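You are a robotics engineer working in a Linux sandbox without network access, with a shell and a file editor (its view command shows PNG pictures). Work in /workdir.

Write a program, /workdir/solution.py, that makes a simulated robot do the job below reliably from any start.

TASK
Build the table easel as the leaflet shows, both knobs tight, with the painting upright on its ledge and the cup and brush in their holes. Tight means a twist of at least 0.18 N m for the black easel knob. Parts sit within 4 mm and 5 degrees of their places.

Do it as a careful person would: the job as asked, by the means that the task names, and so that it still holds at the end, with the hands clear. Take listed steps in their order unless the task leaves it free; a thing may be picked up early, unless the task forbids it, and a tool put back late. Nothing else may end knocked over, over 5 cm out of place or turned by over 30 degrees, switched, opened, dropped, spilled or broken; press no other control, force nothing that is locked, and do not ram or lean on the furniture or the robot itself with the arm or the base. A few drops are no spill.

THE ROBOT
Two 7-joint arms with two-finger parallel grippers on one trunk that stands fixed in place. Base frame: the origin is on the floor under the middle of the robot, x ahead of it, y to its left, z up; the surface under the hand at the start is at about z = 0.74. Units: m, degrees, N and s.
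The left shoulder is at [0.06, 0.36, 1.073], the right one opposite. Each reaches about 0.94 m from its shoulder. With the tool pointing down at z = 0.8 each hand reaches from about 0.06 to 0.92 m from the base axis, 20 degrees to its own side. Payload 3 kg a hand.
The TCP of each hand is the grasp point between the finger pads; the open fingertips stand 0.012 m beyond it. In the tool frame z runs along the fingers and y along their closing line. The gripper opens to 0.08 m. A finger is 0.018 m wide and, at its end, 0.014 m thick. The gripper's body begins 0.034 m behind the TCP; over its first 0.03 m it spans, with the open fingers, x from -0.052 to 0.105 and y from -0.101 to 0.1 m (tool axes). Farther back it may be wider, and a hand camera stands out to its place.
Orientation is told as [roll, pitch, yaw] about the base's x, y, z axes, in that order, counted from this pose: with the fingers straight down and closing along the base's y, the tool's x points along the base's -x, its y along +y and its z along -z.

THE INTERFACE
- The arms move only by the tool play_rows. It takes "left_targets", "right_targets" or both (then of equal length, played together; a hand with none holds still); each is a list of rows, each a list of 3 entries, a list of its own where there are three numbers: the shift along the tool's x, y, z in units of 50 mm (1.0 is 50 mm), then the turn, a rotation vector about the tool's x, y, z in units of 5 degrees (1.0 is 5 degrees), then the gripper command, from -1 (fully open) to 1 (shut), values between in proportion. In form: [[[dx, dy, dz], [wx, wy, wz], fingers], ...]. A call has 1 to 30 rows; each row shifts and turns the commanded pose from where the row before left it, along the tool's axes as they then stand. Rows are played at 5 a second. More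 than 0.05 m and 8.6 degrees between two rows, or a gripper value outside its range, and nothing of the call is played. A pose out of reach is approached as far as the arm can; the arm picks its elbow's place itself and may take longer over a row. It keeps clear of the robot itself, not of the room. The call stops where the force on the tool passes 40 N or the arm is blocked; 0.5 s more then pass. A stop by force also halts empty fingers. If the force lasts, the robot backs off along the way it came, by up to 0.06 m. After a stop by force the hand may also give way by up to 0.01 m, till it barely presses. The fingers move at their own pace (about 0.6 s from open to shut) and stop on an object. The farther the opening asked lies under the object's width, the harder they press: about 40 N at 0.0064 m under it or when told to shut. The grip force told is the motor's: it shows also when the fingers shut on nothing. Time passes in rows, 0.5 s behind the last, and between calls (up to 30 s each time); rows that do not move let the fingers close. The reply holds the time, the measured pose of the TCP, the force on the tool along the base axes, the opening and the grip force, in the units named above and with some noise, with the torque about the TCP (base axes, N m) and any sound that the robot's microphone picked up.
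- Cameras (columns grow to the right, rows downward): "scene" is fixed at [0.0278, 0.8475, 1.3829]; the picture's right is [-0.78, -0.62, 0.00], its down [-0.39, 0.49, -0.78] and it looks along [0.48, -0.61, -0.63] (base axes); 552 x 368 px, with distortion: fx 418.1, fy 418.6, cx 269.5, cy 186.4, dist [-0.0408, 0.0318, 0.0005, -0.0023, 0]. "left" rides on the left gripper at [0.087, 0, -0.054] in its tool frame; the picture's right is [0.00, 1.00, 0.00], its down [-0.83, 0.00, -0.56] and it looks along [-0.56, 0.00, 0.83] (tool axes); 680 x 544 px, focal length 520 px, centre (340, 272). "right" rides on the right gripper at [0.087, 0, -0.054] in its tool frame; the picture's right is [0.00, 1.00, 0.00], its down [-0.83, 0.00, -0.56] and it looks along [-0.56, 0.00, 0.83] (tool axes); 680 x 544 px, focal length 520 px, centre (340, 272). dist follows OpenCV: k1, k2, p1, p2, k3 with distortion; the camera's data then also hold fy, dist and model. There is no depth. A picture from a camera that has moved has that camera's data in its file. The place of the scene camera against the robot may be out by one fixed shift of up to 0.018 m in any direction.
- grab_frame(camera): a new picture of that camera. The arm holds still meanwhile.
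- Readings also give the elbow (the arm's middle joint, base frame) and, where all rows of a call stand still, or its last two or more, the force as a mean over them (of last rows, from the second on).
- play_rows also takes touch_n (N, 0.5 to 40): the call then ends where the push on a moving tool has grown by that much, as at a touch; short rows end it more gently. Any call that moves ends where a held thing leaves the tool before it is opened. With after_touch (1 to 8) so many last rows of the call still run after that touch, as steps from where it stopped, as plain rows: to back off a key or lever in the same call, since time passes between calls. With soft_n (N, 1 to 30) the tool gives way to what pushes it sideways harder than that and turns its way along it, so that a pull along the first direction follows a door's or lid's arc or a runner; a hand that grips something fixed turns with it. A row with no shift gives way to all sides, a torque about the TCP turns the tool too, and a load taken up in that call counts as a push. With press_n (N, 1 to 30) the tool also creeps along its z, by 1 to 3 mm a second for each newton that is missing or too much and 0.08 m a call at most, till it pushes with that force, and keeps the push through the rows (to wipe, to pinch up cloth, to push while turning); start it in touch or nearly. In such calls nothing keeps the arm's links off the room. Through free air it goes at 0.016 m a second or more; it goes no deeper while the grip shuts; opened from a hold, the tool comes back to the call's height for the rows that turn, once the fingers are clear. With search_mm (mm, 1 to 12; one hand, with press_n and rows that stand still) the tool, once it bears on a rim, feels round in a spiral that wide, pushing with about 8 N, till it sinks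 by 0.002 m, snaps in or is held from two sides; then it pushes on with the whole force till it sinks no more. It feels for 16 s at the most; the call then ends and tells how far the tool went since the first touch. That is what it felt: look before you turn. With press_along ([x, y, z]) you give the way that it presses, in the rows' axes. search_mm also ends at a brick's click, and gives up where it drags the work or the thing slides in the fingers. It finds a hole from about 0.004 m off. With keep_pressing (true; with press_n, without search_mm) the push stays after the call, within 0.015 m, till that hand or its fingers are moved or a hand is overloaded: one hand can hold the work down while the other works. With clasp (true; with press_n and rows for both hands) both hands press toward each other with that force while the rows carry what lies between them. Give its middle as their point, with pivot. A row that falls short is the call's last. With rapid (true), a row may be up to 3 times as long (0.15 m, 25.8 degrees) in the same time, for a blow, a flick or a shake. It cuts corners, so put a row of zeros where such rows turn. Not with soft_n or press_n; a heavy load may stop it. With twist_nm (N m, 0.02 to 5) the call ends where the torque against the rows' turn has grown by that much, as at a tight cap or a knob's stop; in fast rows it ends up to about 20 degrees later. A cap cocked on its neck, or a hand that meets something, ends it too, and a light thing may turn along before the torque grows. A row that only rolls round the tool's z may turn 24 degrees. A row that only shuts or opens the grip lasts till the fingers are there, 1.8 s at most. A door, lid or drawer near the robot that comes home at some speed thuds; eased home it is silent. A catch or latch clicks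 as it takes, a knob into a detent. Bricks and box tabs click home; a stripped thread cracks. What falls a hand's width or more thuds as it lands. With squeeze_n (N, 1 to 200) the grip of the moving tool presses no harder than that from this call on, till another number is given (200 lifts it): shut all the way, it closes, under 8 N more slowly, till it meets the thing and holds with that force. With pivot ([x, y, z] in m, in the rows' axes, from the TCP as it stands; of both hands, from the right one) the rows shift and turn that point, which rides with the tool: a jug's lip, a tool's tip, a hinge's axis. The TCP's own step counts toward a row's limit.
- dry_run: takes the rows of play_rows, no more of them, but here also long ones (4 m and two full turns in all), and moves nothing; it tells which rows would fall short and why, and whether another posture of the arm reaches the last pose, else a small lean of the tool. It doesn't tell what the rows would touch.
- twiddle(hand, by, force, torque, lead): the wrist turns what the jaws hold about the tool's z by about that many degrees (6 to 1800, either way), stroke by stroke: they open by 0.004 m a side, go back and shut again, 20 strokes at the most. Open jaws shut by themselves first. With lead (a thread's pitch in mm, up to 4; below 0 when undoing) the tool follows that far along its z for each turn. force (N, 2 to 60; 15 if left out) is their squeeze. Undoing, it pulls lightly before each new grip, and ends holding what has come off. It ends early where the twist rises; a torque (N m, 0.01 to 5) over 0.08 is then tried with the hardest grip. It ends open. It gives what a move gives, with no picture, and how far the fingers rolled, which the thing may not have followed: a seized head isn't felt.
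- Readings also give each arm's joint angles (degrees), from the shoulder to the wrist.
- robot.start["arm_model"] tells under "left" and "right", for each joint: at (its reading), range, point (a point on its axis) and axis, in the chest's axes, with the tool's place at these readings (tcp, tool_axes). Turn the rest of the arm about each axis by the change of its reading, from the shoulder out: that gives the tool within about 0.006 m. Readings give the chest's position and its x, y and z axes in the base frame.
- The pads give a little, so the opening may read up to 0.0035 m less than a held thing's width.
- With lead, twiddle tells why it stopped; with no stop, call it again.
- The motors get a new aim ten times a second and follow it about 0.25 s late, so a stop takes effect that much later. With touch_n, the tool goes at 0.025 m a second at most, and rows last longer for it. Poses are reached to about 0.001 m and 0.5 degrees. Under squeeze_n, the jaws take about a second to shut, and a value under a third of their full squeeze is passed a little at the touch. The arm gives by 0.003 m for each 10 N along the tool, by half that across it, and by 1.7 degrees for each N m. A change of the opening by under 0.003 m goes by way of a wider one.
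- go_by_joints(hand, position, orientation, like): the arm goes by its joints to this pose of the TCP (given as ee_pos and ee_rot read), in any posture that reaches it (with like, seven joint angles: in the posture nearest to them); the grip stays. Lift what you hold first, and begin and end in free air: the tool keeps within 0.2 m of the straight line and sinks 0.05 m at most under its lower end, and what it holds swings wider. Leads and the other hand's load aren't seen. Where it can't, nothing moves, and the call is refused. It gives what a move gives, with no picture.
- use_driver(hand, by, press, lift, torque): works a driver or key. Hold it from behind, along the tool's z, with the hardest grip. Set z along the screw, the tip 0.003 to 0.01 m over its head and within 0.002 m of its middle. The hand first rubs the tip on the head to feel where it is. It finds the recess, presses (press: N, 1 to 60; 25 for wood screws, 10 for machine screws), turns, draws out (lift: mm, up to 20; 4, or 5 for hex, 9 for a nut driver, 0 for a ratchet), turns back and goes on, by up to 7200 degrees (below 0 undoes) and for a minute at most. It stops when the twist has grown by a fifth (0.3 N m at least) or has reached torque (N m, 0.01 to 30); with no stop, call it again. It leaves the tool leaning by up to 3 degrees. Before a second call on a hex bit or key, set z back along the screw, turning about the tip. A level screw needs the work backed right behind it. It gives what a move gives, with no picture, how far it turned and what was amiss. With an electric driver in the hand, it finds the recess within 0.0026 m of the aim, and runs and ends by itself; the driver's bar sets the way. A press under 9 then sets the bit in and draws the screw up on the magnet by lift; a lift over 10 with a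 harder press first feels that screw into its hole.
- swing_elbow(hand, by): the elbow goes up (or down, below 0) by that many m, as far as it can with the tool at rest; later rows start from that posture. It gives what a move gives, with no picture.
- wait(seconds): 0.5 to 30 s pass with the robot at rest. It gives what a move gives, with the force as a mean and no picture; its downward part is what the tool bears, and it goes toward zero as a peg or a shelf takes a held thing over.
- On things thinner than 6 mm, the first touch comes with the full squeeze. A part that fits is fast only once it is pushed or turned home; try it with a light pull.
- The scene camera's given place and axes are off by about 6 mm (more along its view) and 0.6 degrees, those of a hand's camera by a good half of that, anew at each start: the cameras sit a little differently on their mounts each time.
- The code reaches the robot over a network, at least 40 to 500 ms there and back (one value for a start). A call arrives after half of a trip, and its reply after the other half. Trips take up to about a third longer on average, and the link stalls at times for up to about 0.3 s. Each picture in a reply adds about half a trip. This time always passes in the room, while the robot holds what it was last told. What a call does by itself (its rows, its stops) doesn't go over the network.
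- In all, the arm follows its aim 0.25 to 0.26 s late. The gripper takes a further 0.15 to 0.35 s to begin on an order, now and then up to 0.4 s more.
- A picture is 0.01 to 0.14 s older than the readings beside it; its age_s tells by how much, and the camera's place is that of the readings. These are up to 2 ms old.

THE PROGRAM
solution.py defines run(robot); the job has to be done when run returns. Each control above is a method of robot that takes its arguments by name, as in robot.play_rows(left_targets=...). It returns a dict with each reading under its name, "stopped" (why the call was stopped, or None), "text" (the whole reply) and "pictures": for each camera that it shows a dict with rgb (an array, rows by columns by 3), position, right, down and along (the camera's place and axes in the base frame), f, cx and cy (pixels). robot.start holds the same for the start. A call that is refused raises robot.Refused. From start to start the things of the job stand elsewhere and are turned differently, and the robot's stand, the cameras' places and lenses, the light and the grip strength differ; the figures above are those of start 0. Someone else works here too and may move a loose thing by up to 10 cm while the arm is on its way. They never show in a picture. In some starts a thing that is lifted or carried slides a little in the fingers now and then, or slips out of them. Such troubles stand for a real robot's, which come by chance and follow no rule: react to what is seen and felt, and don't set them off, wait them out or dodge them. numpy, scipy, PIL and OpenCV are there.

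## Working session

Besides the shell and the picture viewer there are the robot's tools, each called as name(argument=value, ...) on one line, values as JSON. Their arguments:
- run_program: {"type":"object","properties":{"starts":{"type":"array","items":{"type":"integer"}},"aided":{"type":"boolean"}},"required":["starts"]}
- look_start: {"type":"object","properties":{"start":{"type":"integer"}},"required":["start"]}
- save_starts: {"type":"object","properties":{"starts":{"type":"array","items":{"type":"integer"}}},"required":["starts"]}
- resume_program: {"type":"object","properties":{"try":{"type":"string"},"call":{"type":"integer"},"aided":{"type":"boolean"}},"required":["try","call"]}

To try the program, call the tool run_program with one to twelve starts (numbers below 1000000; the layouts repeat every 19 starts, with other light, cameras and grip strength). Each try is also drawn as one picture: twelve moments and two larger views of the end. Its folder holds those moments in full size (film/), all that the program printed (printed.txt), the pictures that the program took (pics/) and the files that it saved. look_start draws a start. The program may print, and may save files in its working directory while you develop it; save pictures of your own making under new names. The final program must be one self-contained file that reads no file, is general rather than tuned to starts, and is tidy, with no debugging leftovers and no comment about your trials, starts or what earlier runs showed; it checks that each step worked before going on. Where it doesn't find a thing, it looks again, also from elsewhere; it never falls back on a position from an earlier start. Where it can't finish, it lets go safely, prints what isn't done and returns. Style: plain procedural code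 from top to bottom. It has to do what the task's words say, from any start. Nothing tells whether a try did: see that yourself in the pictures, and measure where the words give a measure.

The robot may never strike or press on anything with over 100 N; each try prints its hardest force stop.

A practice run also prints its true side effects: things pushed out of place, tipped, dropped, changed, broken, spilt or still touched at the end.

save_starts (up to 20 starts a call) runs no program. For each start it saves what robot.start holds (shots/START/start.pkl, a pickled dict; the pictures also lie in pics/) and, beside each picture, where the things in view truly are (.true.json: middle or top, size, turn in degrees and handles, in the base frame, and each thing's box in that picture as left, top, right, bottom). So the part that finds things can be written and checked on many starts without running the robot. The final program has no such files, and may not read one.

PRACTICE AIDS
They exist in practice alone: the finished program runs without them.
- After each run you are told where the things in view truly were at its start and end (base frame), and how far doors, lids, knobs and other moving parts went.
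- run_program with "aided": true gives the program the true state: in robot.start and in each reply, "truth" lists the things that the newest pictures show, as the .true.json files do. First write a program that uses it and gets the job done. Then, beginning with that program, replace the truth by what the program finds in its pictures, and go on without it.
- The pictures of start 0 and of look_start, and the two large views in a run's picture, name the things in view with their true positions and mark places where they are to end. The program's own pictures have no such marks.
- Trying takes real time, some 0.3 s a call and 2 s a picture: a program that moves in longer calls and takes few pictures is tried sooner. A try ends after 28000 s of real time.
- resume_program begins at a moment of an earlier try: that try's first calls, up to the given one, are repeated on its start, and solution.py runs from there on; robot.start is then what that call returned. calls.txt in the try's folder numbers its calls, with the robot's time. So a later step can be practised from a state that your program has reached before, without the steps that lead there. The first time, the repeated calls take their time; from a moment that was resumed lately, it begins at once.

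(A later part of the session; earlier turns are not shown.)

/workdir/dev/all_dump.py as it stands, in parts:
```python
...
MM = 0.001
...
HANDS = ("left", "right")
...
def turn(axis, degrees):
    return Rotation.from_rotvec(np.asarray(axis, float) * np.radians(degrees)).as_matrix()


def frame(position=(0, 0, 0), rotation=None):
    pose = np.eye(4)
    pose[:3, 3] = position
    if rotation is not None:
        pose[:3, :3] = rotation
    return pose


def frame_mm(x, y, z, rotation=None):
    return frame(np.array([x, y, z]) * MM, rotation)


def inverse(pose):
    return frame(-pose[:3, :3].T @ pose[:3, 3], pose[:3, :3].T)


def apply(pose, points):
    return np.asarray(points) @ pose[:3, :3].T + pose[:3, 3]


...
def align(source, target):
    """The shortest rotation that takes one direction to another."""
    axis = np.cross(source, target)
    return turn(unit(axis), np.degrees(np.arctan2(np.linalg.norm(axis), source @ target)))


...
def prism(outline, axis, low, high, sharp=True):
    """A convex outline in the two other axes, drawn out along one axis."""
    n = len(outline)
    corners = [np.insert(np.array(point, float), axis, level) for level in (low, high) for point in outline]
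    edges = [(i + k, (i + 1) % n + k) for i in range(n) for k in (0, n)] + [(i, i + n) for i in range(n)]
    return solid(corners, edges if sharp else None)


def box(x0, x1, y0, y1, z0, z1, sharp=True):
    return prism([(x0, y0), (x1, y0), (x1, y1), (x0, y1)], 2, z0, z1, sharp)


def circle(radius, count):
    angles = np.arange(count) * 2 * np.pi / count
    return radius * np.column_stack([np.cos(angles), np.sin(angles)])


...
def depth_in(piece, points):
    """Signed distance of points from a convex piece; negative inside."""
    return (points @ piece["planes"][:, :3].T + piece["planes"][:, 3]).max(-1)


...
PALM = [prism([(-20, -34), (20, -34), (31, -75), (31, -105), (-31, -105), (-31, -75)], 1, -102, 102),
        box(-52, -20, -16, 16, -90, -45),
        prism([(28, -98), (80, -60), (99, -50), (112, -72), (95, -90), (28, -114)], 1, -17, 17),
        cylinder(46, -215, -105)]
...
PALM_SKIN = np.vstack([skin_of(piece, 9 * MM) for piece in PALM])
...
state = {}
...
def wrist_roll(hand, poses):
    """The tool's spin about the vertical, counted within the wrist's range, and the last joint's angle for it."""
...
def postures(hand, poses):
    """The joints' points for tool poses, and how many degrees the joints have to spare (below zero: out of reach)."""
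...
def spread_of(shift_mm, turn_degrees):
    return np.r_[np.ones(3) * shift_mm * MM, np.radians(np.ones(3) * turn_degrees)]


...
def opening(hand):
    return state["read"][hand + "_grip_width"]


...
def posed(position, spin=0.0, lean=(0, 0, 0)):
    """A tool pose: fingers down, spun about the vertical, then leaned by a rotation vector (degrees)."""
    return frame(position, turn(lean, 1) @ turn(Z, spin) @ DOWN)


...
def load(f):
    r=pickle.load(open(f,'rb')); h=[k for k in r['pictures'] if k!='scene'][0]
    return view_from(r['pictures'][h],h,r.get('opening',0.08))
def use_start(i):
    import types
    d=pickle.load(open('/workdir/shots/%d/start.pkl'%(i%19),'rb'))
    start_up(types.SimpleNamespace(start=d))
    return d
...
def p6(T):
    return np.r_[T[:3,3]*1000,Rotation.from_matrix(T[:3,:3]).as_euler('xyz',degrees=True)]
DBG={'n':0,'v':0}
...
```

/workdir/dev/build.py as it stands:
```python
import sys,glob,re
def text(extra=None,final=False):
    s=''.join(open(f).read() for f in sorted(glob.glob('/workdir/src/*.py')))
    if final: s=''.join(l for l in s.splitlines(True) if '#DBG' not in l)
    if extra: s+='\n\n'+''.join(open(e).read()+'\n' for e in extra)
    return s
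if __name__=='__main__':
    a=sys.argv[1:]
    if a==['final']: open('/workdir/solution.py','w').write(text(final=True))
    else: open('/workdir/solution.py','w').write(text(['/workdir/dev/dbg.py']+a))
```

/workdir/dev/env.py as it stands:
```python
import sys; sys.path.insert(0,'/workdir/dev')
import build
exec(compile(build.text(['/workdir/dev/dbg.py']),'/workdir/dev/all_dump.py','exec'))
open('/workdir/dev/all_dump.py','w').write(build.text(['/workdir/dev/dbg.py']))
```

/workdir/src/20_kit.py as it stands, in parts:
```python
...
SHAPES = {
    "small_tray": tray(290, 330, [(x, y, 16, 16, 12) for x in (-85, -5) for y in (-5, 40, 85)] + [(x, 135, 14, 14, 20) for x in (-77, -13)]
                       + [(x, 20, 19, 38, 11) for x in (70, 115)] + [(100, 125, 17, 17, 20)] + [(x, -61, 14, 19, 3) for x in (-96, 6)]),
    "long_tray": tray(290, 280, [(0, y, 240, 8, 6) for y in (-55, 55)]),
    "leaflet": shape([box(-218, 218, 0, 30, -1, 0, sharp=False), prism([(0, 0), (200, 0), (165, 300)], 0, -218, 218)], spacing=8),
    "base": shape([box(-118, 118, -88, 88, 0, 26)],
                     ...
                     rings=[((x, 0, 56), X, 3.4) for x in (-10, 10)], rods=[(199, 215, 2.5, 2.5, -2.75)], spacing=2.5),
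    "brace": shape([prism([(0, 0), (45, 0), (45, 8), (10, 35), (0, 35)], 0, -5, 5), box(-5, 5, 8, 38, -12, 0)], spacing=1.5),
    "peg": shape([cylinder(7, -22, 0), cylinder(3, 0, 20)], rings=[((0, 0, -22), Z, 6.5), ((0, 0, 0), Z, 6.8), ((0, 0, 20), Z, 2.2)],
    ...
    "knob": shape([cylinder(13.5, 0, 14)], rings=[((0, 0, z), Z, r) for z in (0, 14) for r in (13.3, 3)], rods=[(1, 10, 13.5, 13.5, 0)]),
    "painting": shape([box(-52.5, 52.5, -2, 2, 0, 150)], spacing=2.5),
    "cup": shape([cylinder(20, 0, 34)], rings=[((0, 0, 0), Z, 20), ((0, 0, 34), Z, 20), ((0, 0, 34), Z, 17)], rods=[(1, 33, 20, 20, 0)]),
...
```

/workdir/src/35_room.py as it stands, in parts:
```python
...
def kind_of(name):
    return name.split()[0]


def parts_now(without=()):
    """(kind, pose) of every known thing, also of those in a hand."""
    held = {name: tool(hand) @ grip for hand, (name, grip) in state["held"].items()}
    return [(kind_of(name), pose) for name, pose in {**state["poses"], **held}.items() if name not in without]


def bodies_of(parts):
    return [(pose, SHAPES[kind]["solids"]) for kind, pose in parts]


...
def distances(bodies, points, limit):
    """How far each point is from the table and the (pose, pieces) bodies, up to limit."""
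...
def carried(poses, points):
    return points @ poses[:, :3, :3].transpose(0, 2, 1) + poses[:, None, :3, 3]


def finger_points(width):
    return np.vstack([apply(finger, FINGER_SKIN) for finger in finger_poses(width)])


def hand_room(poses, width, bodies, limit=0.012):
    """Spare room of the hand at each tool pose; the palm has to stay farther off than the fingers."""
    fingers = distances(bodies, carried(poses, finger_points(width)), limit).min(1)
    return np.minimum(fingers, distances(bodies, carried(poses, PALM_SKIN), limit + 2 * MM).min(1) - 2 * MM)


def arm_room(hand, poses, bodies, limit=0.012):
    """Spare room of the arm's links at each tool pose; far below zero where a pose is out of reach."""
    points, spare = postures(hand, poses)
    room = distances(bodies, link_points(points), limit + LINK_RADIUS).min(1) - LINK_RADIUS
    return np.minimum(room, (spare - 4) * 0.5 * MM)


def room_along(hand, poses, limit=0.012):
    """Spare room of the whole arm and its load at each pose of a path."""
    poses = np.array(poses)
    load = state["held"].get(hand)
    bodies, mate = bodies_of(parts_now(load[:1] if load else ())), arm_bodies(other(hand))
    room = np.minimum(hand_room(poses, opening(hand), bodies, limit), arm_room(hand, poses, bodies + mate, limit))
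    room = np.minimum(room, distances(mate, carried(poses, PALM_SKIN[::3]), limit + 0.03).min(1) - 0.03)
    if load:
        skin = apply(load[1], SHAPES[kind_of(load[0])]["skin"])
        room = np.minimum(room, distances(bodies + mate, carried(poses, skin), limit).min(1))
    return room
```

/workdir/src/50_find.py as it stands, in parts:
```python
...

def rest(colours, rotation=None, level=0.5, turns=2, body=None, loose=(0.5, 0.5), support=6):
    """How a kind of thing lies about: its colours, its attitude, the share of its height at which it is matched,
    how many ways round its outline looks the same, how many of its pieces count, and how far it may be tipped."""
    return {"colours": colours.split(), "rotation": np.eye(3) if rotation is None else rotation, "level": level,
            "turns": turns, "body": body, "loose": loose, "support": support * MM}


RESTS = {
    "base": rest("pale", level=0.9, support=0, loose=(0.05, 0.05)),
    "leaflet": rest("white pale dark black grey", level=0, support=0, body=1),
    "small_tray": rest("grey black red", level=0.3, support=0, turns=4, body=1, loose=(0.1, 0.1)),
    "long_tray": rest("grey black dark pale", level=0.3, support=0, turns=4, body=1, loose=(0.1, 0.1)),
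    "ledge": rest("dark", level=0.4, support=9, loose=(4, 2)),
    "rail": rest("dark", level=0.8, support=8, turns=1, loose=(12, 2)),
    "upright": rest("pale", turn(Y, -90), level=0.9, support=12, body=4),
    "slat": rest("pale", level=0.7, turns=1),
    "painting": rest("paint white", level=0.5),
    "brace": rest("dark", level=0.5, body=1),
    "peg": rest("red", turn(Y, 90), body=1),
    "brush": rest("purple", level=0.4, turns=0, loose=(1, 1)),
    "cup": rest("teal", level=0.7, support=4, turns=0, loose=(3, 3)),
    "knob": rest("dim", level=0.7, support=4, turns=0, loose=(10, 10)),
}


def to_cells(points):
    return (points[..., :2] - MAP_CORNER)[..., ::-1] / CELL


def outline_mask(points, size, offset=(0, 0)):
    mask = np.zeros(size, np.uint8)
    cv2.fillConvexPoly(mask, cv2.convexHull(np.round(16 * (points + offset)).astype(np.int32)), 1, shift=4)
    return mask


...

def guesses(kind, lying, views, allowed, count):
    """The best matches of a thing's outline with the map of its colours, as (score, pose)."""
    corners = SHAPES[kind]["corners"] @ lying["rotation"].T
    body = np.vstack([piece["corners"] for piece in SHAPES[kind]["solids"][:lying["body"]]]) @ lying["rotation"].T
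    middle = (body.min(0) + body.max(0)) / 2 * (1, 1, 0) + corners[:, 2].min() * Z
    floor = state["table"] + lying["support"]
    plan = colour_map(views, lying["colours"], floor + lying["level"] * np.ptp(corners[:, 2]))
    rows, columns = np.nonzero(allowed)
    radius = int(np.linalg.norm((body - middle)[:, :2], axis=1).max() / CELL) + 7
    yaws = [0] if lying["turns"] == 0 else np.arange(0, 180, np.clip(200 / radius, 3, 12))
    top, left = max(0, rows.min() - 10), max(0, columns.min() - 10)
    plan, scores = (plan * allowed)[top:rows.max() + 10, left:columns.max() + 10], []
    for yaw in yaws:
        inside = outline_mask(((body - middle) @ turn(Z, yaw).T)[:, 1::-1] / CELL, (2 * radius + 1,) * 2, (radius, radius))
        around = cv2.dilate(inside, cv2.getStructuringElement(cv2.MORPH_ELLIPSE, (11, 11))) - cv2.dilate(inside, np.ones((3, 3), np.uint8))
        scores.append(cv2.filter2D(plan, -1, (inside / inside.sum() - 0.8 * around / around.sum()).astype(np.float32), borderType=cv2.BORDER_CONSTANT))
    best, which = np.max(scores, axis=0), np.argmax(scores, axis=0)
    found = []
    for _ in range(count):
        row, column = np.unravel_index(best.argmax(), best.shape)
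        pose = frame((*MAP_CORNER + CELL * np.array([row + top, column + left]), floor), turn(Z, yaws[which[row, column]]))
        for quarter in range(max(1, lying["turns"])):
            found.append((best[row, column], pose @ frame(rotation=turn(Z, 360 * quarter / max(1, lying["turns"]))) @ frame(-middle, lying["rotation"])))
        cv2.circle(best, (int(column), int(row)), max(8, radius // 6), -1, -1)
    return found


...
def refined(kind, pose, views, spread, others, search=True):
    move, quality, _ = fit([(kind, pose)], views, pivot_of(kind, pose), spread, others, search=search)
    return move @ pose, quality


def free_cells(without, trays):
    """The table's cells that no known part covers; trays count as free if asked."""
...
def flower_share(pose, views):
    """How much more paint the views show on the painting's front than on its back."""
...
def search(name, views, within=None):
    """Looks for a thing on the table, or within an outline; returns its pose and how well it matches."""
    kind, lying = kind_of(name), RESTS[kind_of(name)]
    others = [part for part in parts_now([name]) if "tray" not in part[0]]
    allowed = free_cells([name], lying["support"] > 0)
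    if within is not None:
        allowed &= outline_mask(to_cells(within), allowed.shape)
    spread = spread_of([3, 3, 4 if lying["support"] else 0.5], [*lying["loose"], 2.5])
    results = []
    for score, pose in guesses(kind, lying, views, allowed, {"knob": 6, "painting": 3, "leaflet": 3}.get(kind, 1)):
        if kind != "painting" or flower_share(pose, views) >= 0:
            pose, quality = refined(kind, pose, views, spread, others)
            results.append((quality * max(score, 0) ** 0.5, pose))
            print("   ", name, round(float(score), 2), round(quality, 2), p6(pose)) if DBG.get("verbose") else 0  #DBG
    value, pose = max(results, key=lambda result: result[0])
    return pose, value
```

```bash
cd /workdir; python3 - <<'E'
s=open('/workdir/src/50_find.py').read()
a=s.index('RESTS = {'); b=s.index('def to_cells')
s=s[:a]+'''RESTS = {
    "base": [rest("pale", level=0.9, support=0, loose=(0.05, 0.05))],
    "small_tray": [rest("grey black red", level=0.3, support=0, turns=4, body=1, loose=(0.1, 0.1))],
    "long_tray": [rest("grey black dark pale", level=0.3, support=0, turns=4, body=1, loose=(0.1, 0.1))],
    "leaflet": [rest("white pale dark black grey", level=0, support=0, body=1, tries=3)],
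    "ledge": [rest("dark", level=0.4, support=9, loose=(4, 2))],
    "rail": [rest("dark", level=0.8, support=8, turns=1, loose=(12, 2))],
    "upright": [rest("pale", turn(Y, -90), level=0.9, support=12, body=4)],
    "slat": [rest("pale", level=0.7, turns=1)],
    "painting": [rest("paint white", tries=3)],
    "brace": [rest("dark", body=1)],
    "peg": [rest("red", turn(Y, 90), body=1)],
    "brush": [rest("purple", level=0.4, turns=0, loose=(1, 1))],
    "cup": [rest("teal", level=0.7, support=4, turns=0, loose=(3, 3))],
    "knob": [rest(colour, level=0.7, support=4, turns=0, loose=(10, 10), tries=5) for colour in ("dim", "black")],
}


'''+s[b:]
s=s.replace('loose=(0.5, 0.5), support=6):','loose=(0.5, 0.5), support=6, tries=1):').replace('"support": support * MM}','"support": support * MM, "tries": tries}')
s=s.replace('def guesses(kind, lying, views, allowed, count):','def guesses(kind, lying, views, allowed):').replace('for _ in range(count):\n        row','for _ in range(lying["tries"]):\n        row')
a=s.index('    kind, lying = kind_of(name), RESTS')
s=s[:a]+'''    kind = kind_of(name)
    others = [part for part in parts_now([name]) if "tray" not in part[0]]
    allowed = free_cells([name], RESTS[kind][0]["support"] > 0)
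    if within is not None:
        allowed &= outline_mask(to_cells(within), allowed.shape)
    results = [(0.0, None)]
    for lying in RESTS[kind] if allowed.any() else []:
        spread = spread_of([3, 3, 4 if lying["support"] else 0.5], [*lying["loose"], 2.5])
        for score, pose in guesses(kind, lying, views, allowed):
            if score > 0.1 and (kind != "painting" or flower_share(pose, views) >= 0):
                pose, quality = refined(kind, pose, views, spread, others)
                results.append((quality * score ** 0.5, pose))
                print("   ", name, round(float(score), 2), round(quality, 2), p6(pose)) if DBG.get("verbose") else 0  #DBG
    value, pose = max(results, key=lambda result: result[0])
    return pose, value
'''
open('/workdir/src/50_find.py','w').write(s)
s=open('/workdir/src/20_kit.py').read()
s=s.replace('prism([(0, 0), (45, 0), (45, 8), (10, 35), (0, 35)], 0, -5, 5), box(-5, 5, 8, 38, -12, 0)','prism([(0, 0), (45, 0), (45, 8), (11, 33), (0, 33)], 0, -5, 5), box(-5, 5, 8, 38, -14, 0)')
s+='''
MORTISE = 20
FOOT = 26 - MORTISE
PEG_LEVEL = FOOT + 56
SHELF = PEG_LEVEL + 7 + 13
TOP = FOOT + 198


def place(pose, entry, way=-Z, drop=0):
    """A part's place on the base: its pose, how far before that it enters, which way it goes in, and how far it may slide by itself."""
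    return {"pose": pose, "entry": entry * MM, "way": way, "drop": drop * MM}


# The leaflet's steps, in their order.
PLACES = {
    "upright left": place(frame_mm(-85, 22, FOOT), MORTISE),
    "upright right": place(frame_mm(85, 22, FOOT, turn(Z, 180)), MORTISE),
    "brace left": place(frame_mm(-85, 34, 26), 14),
    "brace right": place(frame_mm(85, 34, 26), 14),
    "peg left": place(frame_mm(-95, 22, PEG_LEVEL, turn(Y, 90)), 20, X),
    "peg right": place(frame_mm(95, 22, PEG_LEVEL, turn(Y, -90)), 20, -X),
    "ledge placed": place(frame_mm(0, 22, SHELF - 13), TOP + 19 - SHELF + 13, drop=42),
    "slat low": place(frame_mm(0, 22, SHELF), TOP - SHELF, drop=42),
    "slat middle": place(frame_mm(0, 22, SHELF + 39), TOP - SHELF - 39, drop=18),
    "slat high": place(frame_mm(0, 22, SHELF + 78), TOP - SHELF - 78),
    "rail placed": place(frame_mm(0, 22, TOP), 19),
    "knob left": place(frame_mm(-87.75, 22, TOP + 12), 7),
    "knob right": place(frame_mm(87.75, 22, TOP + 12), 7),
    "painting placed": place(frame_mm(0, -14, SHELF), 9),
    "brush placed": place(frame_mm(-95, -62, 6), 20),
    "cup placed": place(frame_mm(80, -58, 16), 10),
}
'''
open('/workdir/src/20_kit.py','w').write(s)
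s=open('/workdir/src/35_room.py').read()
a=s.index('def hand_room'); b=s.index('def arm_room')
s=s[:a]+'''def finger_room(poses, width, bodies, limit=0.012):
    return distances(bodies, carried(poses, finger_points(width)), limit).min(1)


def palm_room(poses, bodies, limit=0.012):
    return distances(bodies, carried(poses, PALM_SKIN), limit + 2 * MM).min(1) - 2 * MM


'''+s[b:]
s=s.replace('''    room = np.minimum(hand_room(poses, opening(hand), bodies, limit), arm_room(hand, poses, bodies + mate, limit))
''','''    room = np.min([finger_room(poses, opening(hand), bodies, limit), palm_room(poses, bodies, limit),
                   arm_room(hand, poses, bodies + mate, limit)], axis=0)
''')
open('/workdir/src/35_room.py','w').write(s)
E
cat > src/60_plan.py <<'E'


# ---------------------------------------------------------------- choosing how to hold a part

def grips(points, width, tilts, closing=Y, approach=-Z, cost=0.0):
    """Ways to hold a part: tool poses in its frame, tilted about the closing line, with the camera on either side."""
    found = []
    for point, tilt, side in itertools.product(points, tilts, (1, -1)):
        along = turn(closing, tilt) @ approach
        axes = np.column_stack([np.cross(side * closing, along), side * closing, along])
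        found.append({"tool": frame_mm(*point, axes), "width": width * MM, "cost": cost})
    return found


def both_ways(*tilts):
    return sorted({sign * tilt for tilt in tilts for sign in (1, -1)})


GRIPS = {
    "upright": grips([(0, 0, 189)], 24, [0]) + grips([(0, 0, 189)], 20, [0], X)
    + grips([(-1, 0, z) for z in (110, 150, 178)], 24, both_ways(30, 40, 50, 60, 70, 80, 90), cost=0.3),
    "brace": grips([(0, 14, 24), (0, 20, 19), (0, 26, 17)], 10, both_ways(0, 10, 20, 27, 34, 41, 48, 55, 62), X),
    "peg": grips([(8.5, 0, -12), (9.5, 0, -15)], 14, both_ways(0, 10, 15, 20, 25, 35), approach=-X)
    + grips([(11, 0, -17), (12, 0, -20)], 14, both_ways(20, 25, 35, 45, 55), approach=-X, cost=0.5),
    "ledge": grips([(0, -43, 26.5)], 6, [0], cost=1.5) + grips([(x, -12.5, 18) for x in both_ways(0, 6, 12, 18)], 67, both_ways(0, 15, 25, 32)),
    "slat": grips([(x, 0, z) for x in both_ways(0, 5, 10, 15) for z in (33, 39)], 6, both_ways(0, 12, 20, 26, 32)),
    "rail": grips([(x, 0, 15) for x in both_ways(0, 20)], 28, both_ways(0, 15)) + grips([(0, 0, 18)], 28, [0], cost=1.0),
    "knob": grips([(0, 0, 15)], 27, [0]) + grips([(0, 0, 18)], 27, [0], cost=0.7) + grips([(0, 0, 17)], 27, both_ways(20, 35, 50), cost=1.0),
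    "painting": grips([(0, 0, 136)], 4, both_ways(0, 15, 30)),
    "brush": grips([(0, 0, 124)], 8, both_ways(0, 12)) + grips([(0, 0, 100)], 8, both_ways(45, 55), cost=0.5),
    "cup": grips([(0, 0, z) for z in (27, 32)], 40, both_ways(0, 10, 20, 30, 40)),
}
SPINS = {"slat": 2, "rail": 2, "peg": 48, "knob": 24, "brush": 24, "cup": 24}


def usable_grips(kind):
    """The grips at which the part itself leaves the palm free."""
    skin = SHAPES[kind]["skin"]
    return [grip for grip in GRIPS[kind] if min(depth_in(piece, apply(inverse(grip["tool"]), skin)).min() for piece in PALM) > 3 * MM]


def tilt_cost(poses):
    tilt = np.degrees(np.arccos(np.clip(-poses[..., 2, 2], -1, 1)))
    return np.where(tilt < 80, (tilt / 50) ** 2, np.inf)


def room_cost(room):
    return np.where(room > 0.5 * MM, 3 * (1 - np.minimum(room, 0.012) / 0.012) ** 2, np.inf)


def stations(kind, pose, choices, bodies, out, gapes, length=0.04, drop=0.0):
    """For each hand and grip, the cheapest way to hold a part that is at a pose and to leave along out.

    Gives rows of (cost, tool pose, opening, height above the pose at which the hand has to stop).
    """
    count = SPINS.get(kind, 1)
    spins = np.array([pose @ frame(rotation=turn(Z, 360 * k / count)) for k in range(count)])
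    levels = np.r_[np.arange(0, drop + MM, 0.006), np.arange(drop + 0.02, length + 0.021, 0.03)]
    stops = np.count_nonzero(levels < drop + MM)
    best = {hand: [(np.inf, None, 0, 0)] * len(choices) for hand in HANDS}
    owners, tools, costs = [], [], []
    for index, grip in enumerate(choices):
        poses = spins @ grip["tool"]
        poses = poses[np.isfinite(tilt_cost(poses))]
        if len(poses):
            path = np.repeat(poses[:, None], len(levels), 1)
            path[..., :3, 3] += levels[:, None] * out
            flat = path.reshape(-1, 4, 4)
            widths = [min(grip["width"] + gape, 0.08) for gape in gapes]
            palm = room_cost(palm_room(flat, bodies))
            cost = np.array([palm + room_cost(4 * finger_room(flat, width, bodies, 0.003)) + 0.4 * k for k, width in enumerate(widths)])
            cost = np.maximum.accumulate(cost.reshape(len(widths), len(poses), -1)[..., ::-1], axis=2)[..., ::-1][..., :stops]
            cost = cost + tilt_cost(poses)[:, None] + 60 * levels[:stops] + (levels[:stops] > 0)
            for k in np.nonzero(np.isfinite(cost.min((0, 2))))[0]:
                gape, stop = np.unravel_index(cost[:, k].argmin(), cost[:, k].shape)
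                owners.append((index, poses[k], widths[gape], levels[stop]))
                tools.append(path[k, [stop, -1]])
                costs.append(cost[gape, k, stop])
    for hand in HANDS if owners else ():
        total = costs + room_cost(arm_room(hand, np.vstack(tools), bodies).reshape(-1, 2).min(1))
        for cost, (index, *how) in zip(total, owners):
            if cost < best[hand][index][0]:
                best[hand][index] = (cost, *how)
    return best


def resting_spots(kind):
    """Poses in which a part can stand on the base for a new grip."""
    corners = SHAPES[kind]["corners"]
    foot = frame(-SHAPES[kind]["middle"] * (1, 1, 0) - corners[:, 2].min() * Z)
    spots = [(x, y) for x, y in ((0, -50), (0, 0), (0, 55), (-45, -45))]
    yaws = [0] if SPINS.get(kind, 1) > 2 else range(0, 360, 30)
    poses = [state["poses"]["base"] @ frame_mm(x, y, 26, turn(Z, yaw)) @ foot for x, y in spots for yaw in yaws]
    bodies = bodies_of(parts_now(["base"]))
    return [pose for pose in poses if distances(bodies, apply(pose, SHAPES[kind]["skin"]), 0.01).min() > 0.009]


def plan(names, goal):
    """Chooses which of the parts to take, with which hand and grip, and whether to set it down once on the way."""
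    kind, place = kind_of(goal), PLACES[goal]
    choices, base = usable_grips(kind), state["poses"]["base"]
    extra = np.array([grip["cost"] for grip in choices])
    scores = lambda found: {hand: np.array([row[0] for row in found[hand]]) + extra for hand in HANDS}
    everything = bodies_of(parts_now())
    ends = stations(kind, base @ place["pose"], choices, everything, -base[:3, :3] @ place["way"], [0.012, 0.007], place["entry"], place["drop"])
    end_costs = scores(ends)
    if kind == "knob":
        for hand in HANDS:
            end_costs[hand][[grip["tool"][2, 2] > -0.99 for grip in choices]] = np.inf
    options, starts = [], {}
    for name in names:
        starts[name] = stations(kind, state["poses"][name], choices, bodies_of(parts_now([name])), Z, [0.024, 0.012])
        for hand in HANDS:
            total = scores(starts[name])[hand] + end_costs[hand] - extra
            index = total.argmin()
            options.append((total[index], name, hand, choices[index], starts[name][hand][index], ends[hand][index], None))
    if min(option[0] for option in options) > RELAY_COST + 1 and kind not in ("peg", "brush", "painting"):
        for name in names:
            start_costs = scores(starts[name])
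            standing = tilt_cost(np.array([grip["tool"] for grip in choices]))
            shortlist = sorted({index for costs in (start_costs, end_costs) for hand in HANDS
                                for index in np.argsort(costs[hand] + standing)[:4] if np.isfinite(costs[hand][index])})
            for spot in resting_spots(kind) if shortlist else []:
                middle = stations(kind, spot, [choices[index] for index in shortlist], bodies_of(parts_now([name])), Z, [0.024])
                there = {hand: np.array([row[0] for row in middle[hand]]) for hand in HANDS}
                onward = min((there[hand] + end_costs[hand][shortlist]).min() for hand in HANDS)
                for hand in HANDS:
                    total = start_costs[hand][shortlist] + there[hand]
                    k = total.argmin()
                    options.append((RELAY_COST + total[k] + onward, name, hand, choices[shortlist[k]], starts[name][hand][shortlist[k]], middle[hand][k], spot))
    return min(options, key=lambda option: option[0])


RELAY_COST = 2.0
E
cd dev; export OMP_NUM_THREADS=1 OPENBLAS_NUM_THREADS=1; (python3 t_find.py 0 1 2 3 4 5 > o1.txt &  python3 t_find.py 7 8 10 13 14 18 > o2.txt; wait); cat o1.txt o2.txt | cut -d' ' -f1-8,21-
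cat > t_plan.py <<'E'
from env import *
import time
def tl(P): return np.degrees(np.arccos(-P[2,2]))
for i in map(int,sys.argv[1:]):
    use_start(i); state['poses'],_,top=pickle.load(open(f'found{i}.pkl','rb'))
    P=state['poses']
    # settle heights as a calibrated survey would give them
    for n,p in P.items():
        k=kind_of(n); low=apply(p,SHAPES[k]['corners'])[:,2].min()
        lv=[0.74] if k in('base','small_tray','long_tray','leaflet') else [0.746] if k in('slat','brace','peg','brush','painting') else [0.752] if k=='upright' else [0.74,0.746,0.752]
        p[2,3]+=min(lv,key=lambda z:abs(z-(low-0.002)))-low
    print('start',i,p6(P['base'])[[0,1,5]].round()); t=time.time()
    for goal in PLACES:
        k=kind_of(goal); out=''
        for leg in range(3):
            names=[n for n in P if kind_of(n)==k and n not in PLACES]
            c,name,hand,grip,s,e,spot=plan(names,goal)
            if not np.isfinite(c): out+=' FAIL'; name=names[0]; break
            g=grip['tool']; out+=' | %.1f %s %s@%s w%.0f pick %.1f/t%.0f put %.1f/t%.0f%s'%(c,hand[0],name[-1],(g[:3,3]*1000).round().astype(int),grip['width']*1000,s[0],tl(s[1]),e[0],tl(e[1]),' drop%.0f'%(e[3]*1000) if e[3] else '')
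            if spot is None: break
            P[name]=spot
        del P[name]; P[goal]=P['base']@PLACES[goal]['pose']
        print('  %-9s'%goal[:9],out)
    print('  %.0f s'%(time.time()-t))
E
python3 t_plan.py 0 > o1.txt & python3 t_plan.py 14 > o2.txt; wait; cat o1.txt o2.txt
```

```text
0 14s ba62/2 sm65/- lo66/- le46/- le80/3 ra73/2 kn91/255 kn89/4
1 17s ba73/2 sm69/- lo56/- le56/- le80/1 ra60/5 kn89/417 kn69/2
2 16s ba66/2 sm69/- lo74/- le45/- le80/4 ra82/3 kn87/237 kn79/2
3 17s ba49/5 sm59/- lo82/- le42/- le89/5 ra83/5 kn86/3 kn86/94
4 14s ba67/2 sm65/- lo73/- le57/- le81/1 ra83/2 kn88/3 kn87/54
5 14s ba51/2 sm70/- lo72/- le53/- le82/1 ra87/2 kn89/1 kn88/169
7 14s ba58/1 sm72/- lo69/- le50/- le78/2 ra81/1 kn67/188 kn65/2
8 17s ba61/2 sm70/- lo76/- le49/- le81/3 ra89/3 kn91/475 kn80/4
10 15s ba62/2 sm70/- lo74/- le49/- le83/3 ra81/3 kn91/5 kn85/292
13 17s ba58/1 sm69/- lo69/- le54/- le81/2 ra84/2 kn90/218 kn88/3
14 14s ba52/1 sm72/- lo72/- le53/- le81/2 ra88/2 kn92/3 kn89/325
18 14s ba49/3 sm69/- lo73/- le50/- le83/2 ra86/2 kn89/300 kn86/2
start 0 [593. 235. -89.]
  upright l  | 6.0 l 1@[ -1   0 178] w24 pick 1.7/t20 put 2.0/t70 | 0.0 l 1@[  0   0 189] w24 pick 0.0/t0 put 0.0/t0
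  upright r  FAIL
  brace lef  | 10.4 r 0@[ 0 20 19] w10 pick 0.0/t10 put 5.4/t10 | 2.9 l 0@[ 0 26 17] w10 pick 0.5/t34 put 2.5/t34
  brace rig  FAIL
  peg left   | 1.6 l 1@[ 12   0 -20] w14 pick 0.6/t20 put 0.5/t36
  peg right  | 2.5 l 0@[ 12   0 -20] w14 pick 1.1/t20 put 0.9/t36
  ledge pla  | 2.9 l e@[  0 -43  26] w6 pick 0.0/t2 put 1.4/t0
  slat low   | 3.0 l 0@[-15   0  39] w6 pick 0.3/t26 put 2.7/t26
  slat midd  | 3.3 l 1@[15  0 39] w6 pick 2.7/t26 put 0.7/t26
  slat high  FAIL
  rail plac  | 0.0 l l@[-20   0  15] w28 pick 0.0/t1 put 0.0/t0
  knob left  | 0.2 l 0@[ 0  0 15] w27 pick 0.2/t4 put 0.0/t0
  knob righ  | 1.0 l 1@[ 0  0 18] w27 pick 0.3/t9 put 0.0/t0
  painting   | 0.5 l g@[  0   0 136] w4 pick 0.0/t0 put 0.5/t0
  brush pla  | 0.1 l h@[  0   0 124] w8 pick 0.1/t12 put 0.1/t12
  cup place  | 0.3 r p@[ 0  0 32] w40 pick 0.1/t19 put 0.2/t20
  34 s
start 14 [630. 162.   2.]
  upright l  FAIL
  upright r  FAIL
  brace lef  | 7.2 r 1@[ 0 14 24] w10 pick 0.0/t10 put 2.7/t10 | 2.5 l 1@[ 0 26 17] w10 pick 1.2/t55 put 1.3/t55
  brace rig  | 7.8 r 0@[ 0 20 19] w10 pick 0.0/t0 put 1.4/t0 | 4.4 l 0@[ 0 26 17] w10 pick 1.9/t34 put 2.5/t34
  peg left   | 1.7 r 0@[ 12   0 -20] w14 pick 0.7/t20 put 0.5/t35
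  peg right  | 4.6 l 1@[ 10   0 -15] w14 pick 1.9/t15 put 2.7/t33
  ledge pla  FAIL
  slat low   | 3.0 l 0@[-15   0  39] w6 pick 0.3/t26 put 2.7/t26
  slat midd  | 2.5 r 1@[-15   0  39] w6 pick 2.4/t20 put 0.2/t20
  slat high  FAIL
  rail plac  | 0.0 l l@[-20   0  15] w28 pick 0.0/t0 put 0.0/t0
  knob left  | 0.0 r 0@[ 0  0 15] w27 pick 0.0/t4 put 0.0/t0
  knob righ  FAIL
  painting   | 0.5 r g@[  0   0 136] w4 pick 0.0/t0 put 0.5/t0
  brush pla  | 0.0 r h@[  0   0 124] w8 pick 0.0/t0 put 0.0/t0
  cup place  | 0.3 r p@[ 0  0 32] w40 pick 0.2/t20 put 0.2/t20
  33 s
```

```bash
cd /workdir; python3 - <<'E'
s=open('/workdir/src/35_room.py').read()
s=s.replace('limit + 2 * MM).min(1) - 2 * MM','limit + 4 * MM).min(1) - 4 * MM')
open('/workdir/src/35_room.py','w').write(s)
s=open('/workdir/src/20_kit.py').read()
s=s.replace('TOP - SHELF - 39, drop=18)','TOP - SHELF - 39, drop=54)').replace('TOP - SHELF - 78),','TOP - SHELF - 78, drop=12),')
open('/workdir/src/20_kit.py','w').write(s)
s=open('/workdir/src/60_plan.py').read()
s=s.replace('''    "upright": grips([(0, 0, 189)], 24, [0]) + grips([(0, 0, 189)], 20, [0], X)
    + grips([(-1, 0, z) for z in (110, 150, 178)], 24, both_ways(30, 40, 50, 60, 70, 80, 90), cost=0.3),
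''','''    "upright": [grip for closing, width in ((Y, 24), (X, 20)) for sign in (1, -1) for z, tilts in ((178, (35, 42, 50, 60)), (105, (90,)))
                for out in (3, 8) for grip in grips([z * Z + sign * out * np.cross(closing, Z)], width, sign * np.array(tilts), closing)],
''')
s=s.replace('''6, both_ways(0, 12, 20, 26, 32)),''','''6, both_ways(0, 12, 20, 26, 32))
    + [grip for sign in (1, -1) for grip in grips([(sign * x, 0, 36) for x in (50, 57, 64)], 6, sign * np.array([20, 28, 36, 44]), cost=1.0)],''')
a=s.index('def resting_spots'); b=s.index('def plan(')
s=s[:a]+'''def levelled(pose):
    """A part's attitude with its most nearly vertical axis set straight."""
    axis = pose[:3, np.abs(pose[2, :3]).argmax()]
    return align(axis * np.sign(axis[2]), Z) @ pose[:3, :3]


def resting_spots(name):
    """Poses in which a part can be set down for a new grip: on the base, on a tray or on the table."""
    model, attitude = SHAPES[kind_of(name)], levelled(state["poses"][name])
    foot = frame(-attitude @ model["middle"] * (1, 1, 0) - (model["corners"] @ attitude[2]).min() * Z, attitude)
    bodies = bodies_of(parts_now([name]))
    radius = np.linalg.norm(apply(foot, model["corners"])[:, :2], axis=1).max() + 0.015
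    disc = np.column_stack([np.vstack([circle(share * radius, 40) for share in (0, 0.3, 0.5, 0.7, 0.85, 1)]), np.zeros(240)])
    base = state["poses"]["base"]
    grid = np.array([(x, y, state["table"] + z) for x in np.arange(0.3, 0.8, 0.03) for y in np.arange(-0.35, 0.6, 0.03) for z in (0, 6 * MM)])
    cells = to_cells(grid[:, None] + disc).astype(int)
    flat = state["top"][cells[..., 1], cells[..., 0]].all(1) & (distances(bodies, grid[:, None] + disc + 3 * MM * Z, 0.01).min(1) > MM)
    grid = grid[flat & (distances(bodies, grid[:, None] + disc - 3 * MM * Z, 0.01).max(1) < 0)]
    merit = distances(bodies, grid + 0.13 * Z, 0.12) - 0.2 * np.linalg.norm(grid[:, :2] - (0.45, base[1, 3] - 0.1), axis=1)
    spots = list(apply(base, np.array([(0, -50, 26), (0, 0, 26), (0, 50, 26)]) * MM))
    for point in grid[np.argsort(-merit)]:
        if len(spots) < 6 and min(np.linalg.norm(point - spot) for spot in spots) > 0.08:
            spots.append(point)
    yaws = [0] if SPINS.get(kind_of(name), 1) > 2 and abs(attitude[2, 2]) > 0.9 else range(0, 360, 30)
    poses = [frame(spot, turn(Z, yaw)) @ foot for spot in spots for yaw in yaws]
    return [pose for pose in poses if distances(bodies, apply(pose, model["skin"]) + 0.01 * Z, 0.01).min() > 0.008]


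'''+s[b:]
s=s.replace('''standing = tilt_cost(np.array([grip["tool"] for grip in choices]))''','''standing = tilt_cost(frame(rotation=levelled(state["poses"][name])) @ np.array([grip["tool"] for grip in choices]))''').replace('resting_spots(kind) if','resting_spots(name) if')
s=s.replace('''    options, starts = [], {}
''','''    options, starts = [], {}
    DBG["ends"], DBG["starts"], DBG["choices"] = ends, starts, choices  #DBG
''')
open('/workdir/src/60_plan.py','w').write(s)
s=open('/workdir/dev/t_plan.py').read()
s=s.replace("_,top=","_,state['top']=").replace("out+=' FAIL';","out+=' FAIL ends '+str({h:round(min(r[0] for r in DBG['ends'][h]),1) for h in HANDS})+str([{h:round(min(r[0] for r in st[h]),1) for h in HANDS} for st in DBG['starts'].values()]).replace('np.float64','');")
s=s.replace("print('  %-9s'%goal[:9],out)","print('  %-9s'%goal[:9],out.replace('np.float64','')) if (len(sys.argv)<3 or 'FAIL' in out or first>3.5) else 0").replace("            g=grip['tool'];","            first=c if leg==0 else first\n            g=grip['tool'];")
open('/workdir/dev/t_plan.py','w').write(s)
E
cd dev; export OMP_NUM_THREADS=1 OPENBLAS_NUM_THREADS=1; python3 t_plan.py 0 > o1.txt & python3 t_plan.py 14 > o2.txt; wait; cat o1.txt o2.txt
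```

```text
start 0 [593. 235. -89.]
  upright l  | 3.8 l 1@[  8   0 105] w24 pick 0.2/t0 put 0.0/tnan | 1.6 r 1@[  8   0 178] w24 pick 0.6/t40 put 1.0/t50
  upright r  | 2.0 l 0@[  8   0 178] w24 pick 1.0/t40 put 1.0/t50
  brace lef  | 5.3 r 0@[ 0 14 24] w10 pick 0.0/t0 put 0.0/t0 | 3.3 l 0@[ 0 26 17] w10 pick 0.5/t34 put 2.9/t34
  brace rig  | 8.2 r 1@[ 0 14 24] w10 pick 0.0/t1 put 0.0/t0 | 6.2 l 1@[ 0 14 24] w10 pick 1.2/t41 put 5.0/t41
  peg left   | 2.2 l 1@[ 12   0 -20] w14 pick 1.1/t20 put 0.6/t36
  peg right  | 3.4 l 0@[ 12   0 -20] w14 pick 1.6/t20 put 1.3/t36
  ledge pla  | 3.0 l e@[  0 -43  26] w6 pick 0.0/t2 put 1.5/t0
  slat low   | 3.5 l 0@[-15   0  39] w6 pick 0.2/t20 put 3.3/t20 drop36
  slat midd  | 5.8 l 1@[64  0 36] w6 pick 2.3/t20 put 0.2/t20 | 0.3 l 1@[-15   0  39] w6 pick 0.2/t20 put 0.2/t20
  slat high  | 5.8 l 2@[64  0 36] w6 pick 2.6/t20 put 0.2/t20 | 0.0 l 2@[-15   0  33] w6 pick 0.0/t0 put 0.0/t0
  rail plac  | 0.0 l l@[-20   0  15] w28 pick 0.0/t1 put 0.0/t0
  knob left  | 0.2 l 0@[ 0  0 15] w27 pick 0.2/t4 put 0.0/t0
  knob righ  | 1.0 l 1@[ 0  0 18] w27 pick 0.3/t9 put 0.0/t0
  painting   | 0.5 l g@[  0   0 136] w4 pick 0.0/t0 put 0.5/t0
  brush pla  | 0.1 l h@[  0   0 124] w8 pick 0.1/t12 put 0.1/t12
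  cup place  | 0.4 r p@[ 0  0 32] w40 pick 0.1/t19 put 0.2/t20
  47 s
start 14 [630. 162.   2.]
  upright l  | 2.2 l 1@[  8   0 178] w24 pick 0.8/t30 put 1.4/t60
  upright r  FAIL ends {'left': (0.5), 'right': (0.5)}[{'left': (0.0), 'right': inf}]
  brace lef  | 4.8 r 0@[ 0 14 24] w10 pick 0.0/t0 put 0.0/t0 | 2.8 l 0@[ 0 26 17] w10 pick 1.3/t55 put 1.5/t55
  brace rig  | 4.8 r 1@[ 0 14 24] w10 pick 0.0/t1 put 0.0/tnan | 2.8 l 1@[ 0 26 17] w10 pick 1.3/t55 put 1.5/t55
  peg left   | 2.3 r 0@[ 12   0 -20] w14 pick 1.2/t20 put 0.6/t35
  peg right  | 5.9 l 1@[ 12   0 -20] w14 pick 2.7/t25 put 2.7/t38
  ledge pla  FAIL ends {'left': inf, 'right': (0.1)}[{'left': (0.0), 'right': inf}]
  slat low   | 3.5 r 0@[-15   0  39] w6 pick 0.2/t20 put 3.3/t20 drop36
  slat midd  | 6.6 r 2@[64  0 36] w6 pick 0.6/t28 put 5.0/t28 drop54
  slat high  | 5.0 l 1@[64  0 36] w6 pick 0.8/t28 put 3.2/t28 drop12
  rail plac  | 0.0 l l@[-20   0  15] w28 pick 0.0/t0 put 0.0/t0
  knob left  | 0.0 r 0@[ 0  0 15] w27 pick 0.0/t4 put 0.0/t0
  knob righ  | 2.7 r 1@[ 0  0 15] w27 pick 0.7/t1 put 0.0/t0 | 0.0 l 1@[ 0  0 15] w27 pick 0.0/t0 put 0.0/t0
  painting   | 0.5 r g@[  0   0 136] w4 pick 0.0/t0 put 0.5/t0
  brush pla  | 0.0 r h@[  0   0 124] w8 pick 0.0/t0 put 0.0/t0
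  cup place  | 0.4 r p@[ 0  0 32] w40 pick 0.2/t20 put 0.2/t20
  30 s/workdir/dev/t_plan.py:3: RuntimeWarning: invalid value encountered in arccos
  def tl(P): return np.degrees(np.arccos(-P[2,2]))
/workdir/dev/t_plan.py:3: RuntimeWarning: invalid value encountered in arccos
  def tl(P): return np.degrees(np.arccos(-P[2,2]))
```

```bash
cd /workdir/dev; sed -i 's/np.arccos(-P\[2,2\])/np.arccos(np.clip(-P[2,2],-1,1))/' t_plan.py; cat > t_x.py <<'E'
from env import *
use_start(14)
for spin in (0,180):
  P=np.array([posed((0.63,0.14,z),spin+2) for z in (0.835,0.9,1.01)])
  pts,sp=postures('left',P); print(sp,pts[0],wrist_roll('left',P))
P=np.array([posed((x,0.555,0.77),180,Y*-40*s) for s in (1,-1) for x in (0.53,0.6,0.68)]); print(postures('left',P)[1],P[:,:3,2])
E
python3 t_x.py
```

```text
[60.34 60.36 64.73] [[0.06 0.36 1.07]
 [0.06 0.36 1.07]
 [0.22 0.32 1.35]
 [0.28 0.29 1.3 ]
 [0.55 0.18 1.04]
 [0.55 0.18 1.04]
 [0.63 0.14 0.93]] (array([2., 2., 2.]), array([23.11, 23.11, 23.11]))
[56.28 55.36 54.  ] [[0.06 0.36 1.07]
 [0.06 0.36 1.07]
 [0.22 0.32 1.35]
 [0.28 0.29 1.3 ]
 [0.55 0.18 1.04]
 [0.55 0.18 1.04]
 [0.63 0.14 0.93]] (array([-178., -178., -178.]), array([-156.89, -156.89, -156.89]))
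[-6.52  2.12 10.04 13.93 14.14  5.73] [[ 0.64  0.   -0.77]
 [ 0.64  0.   -0.77]
 [ 0.64  0.   -0.77]
 [-0.64  0.   -0.77]
 [-0.64  0.   -0.77]
 [-0.64  0.   -0.77]]
```

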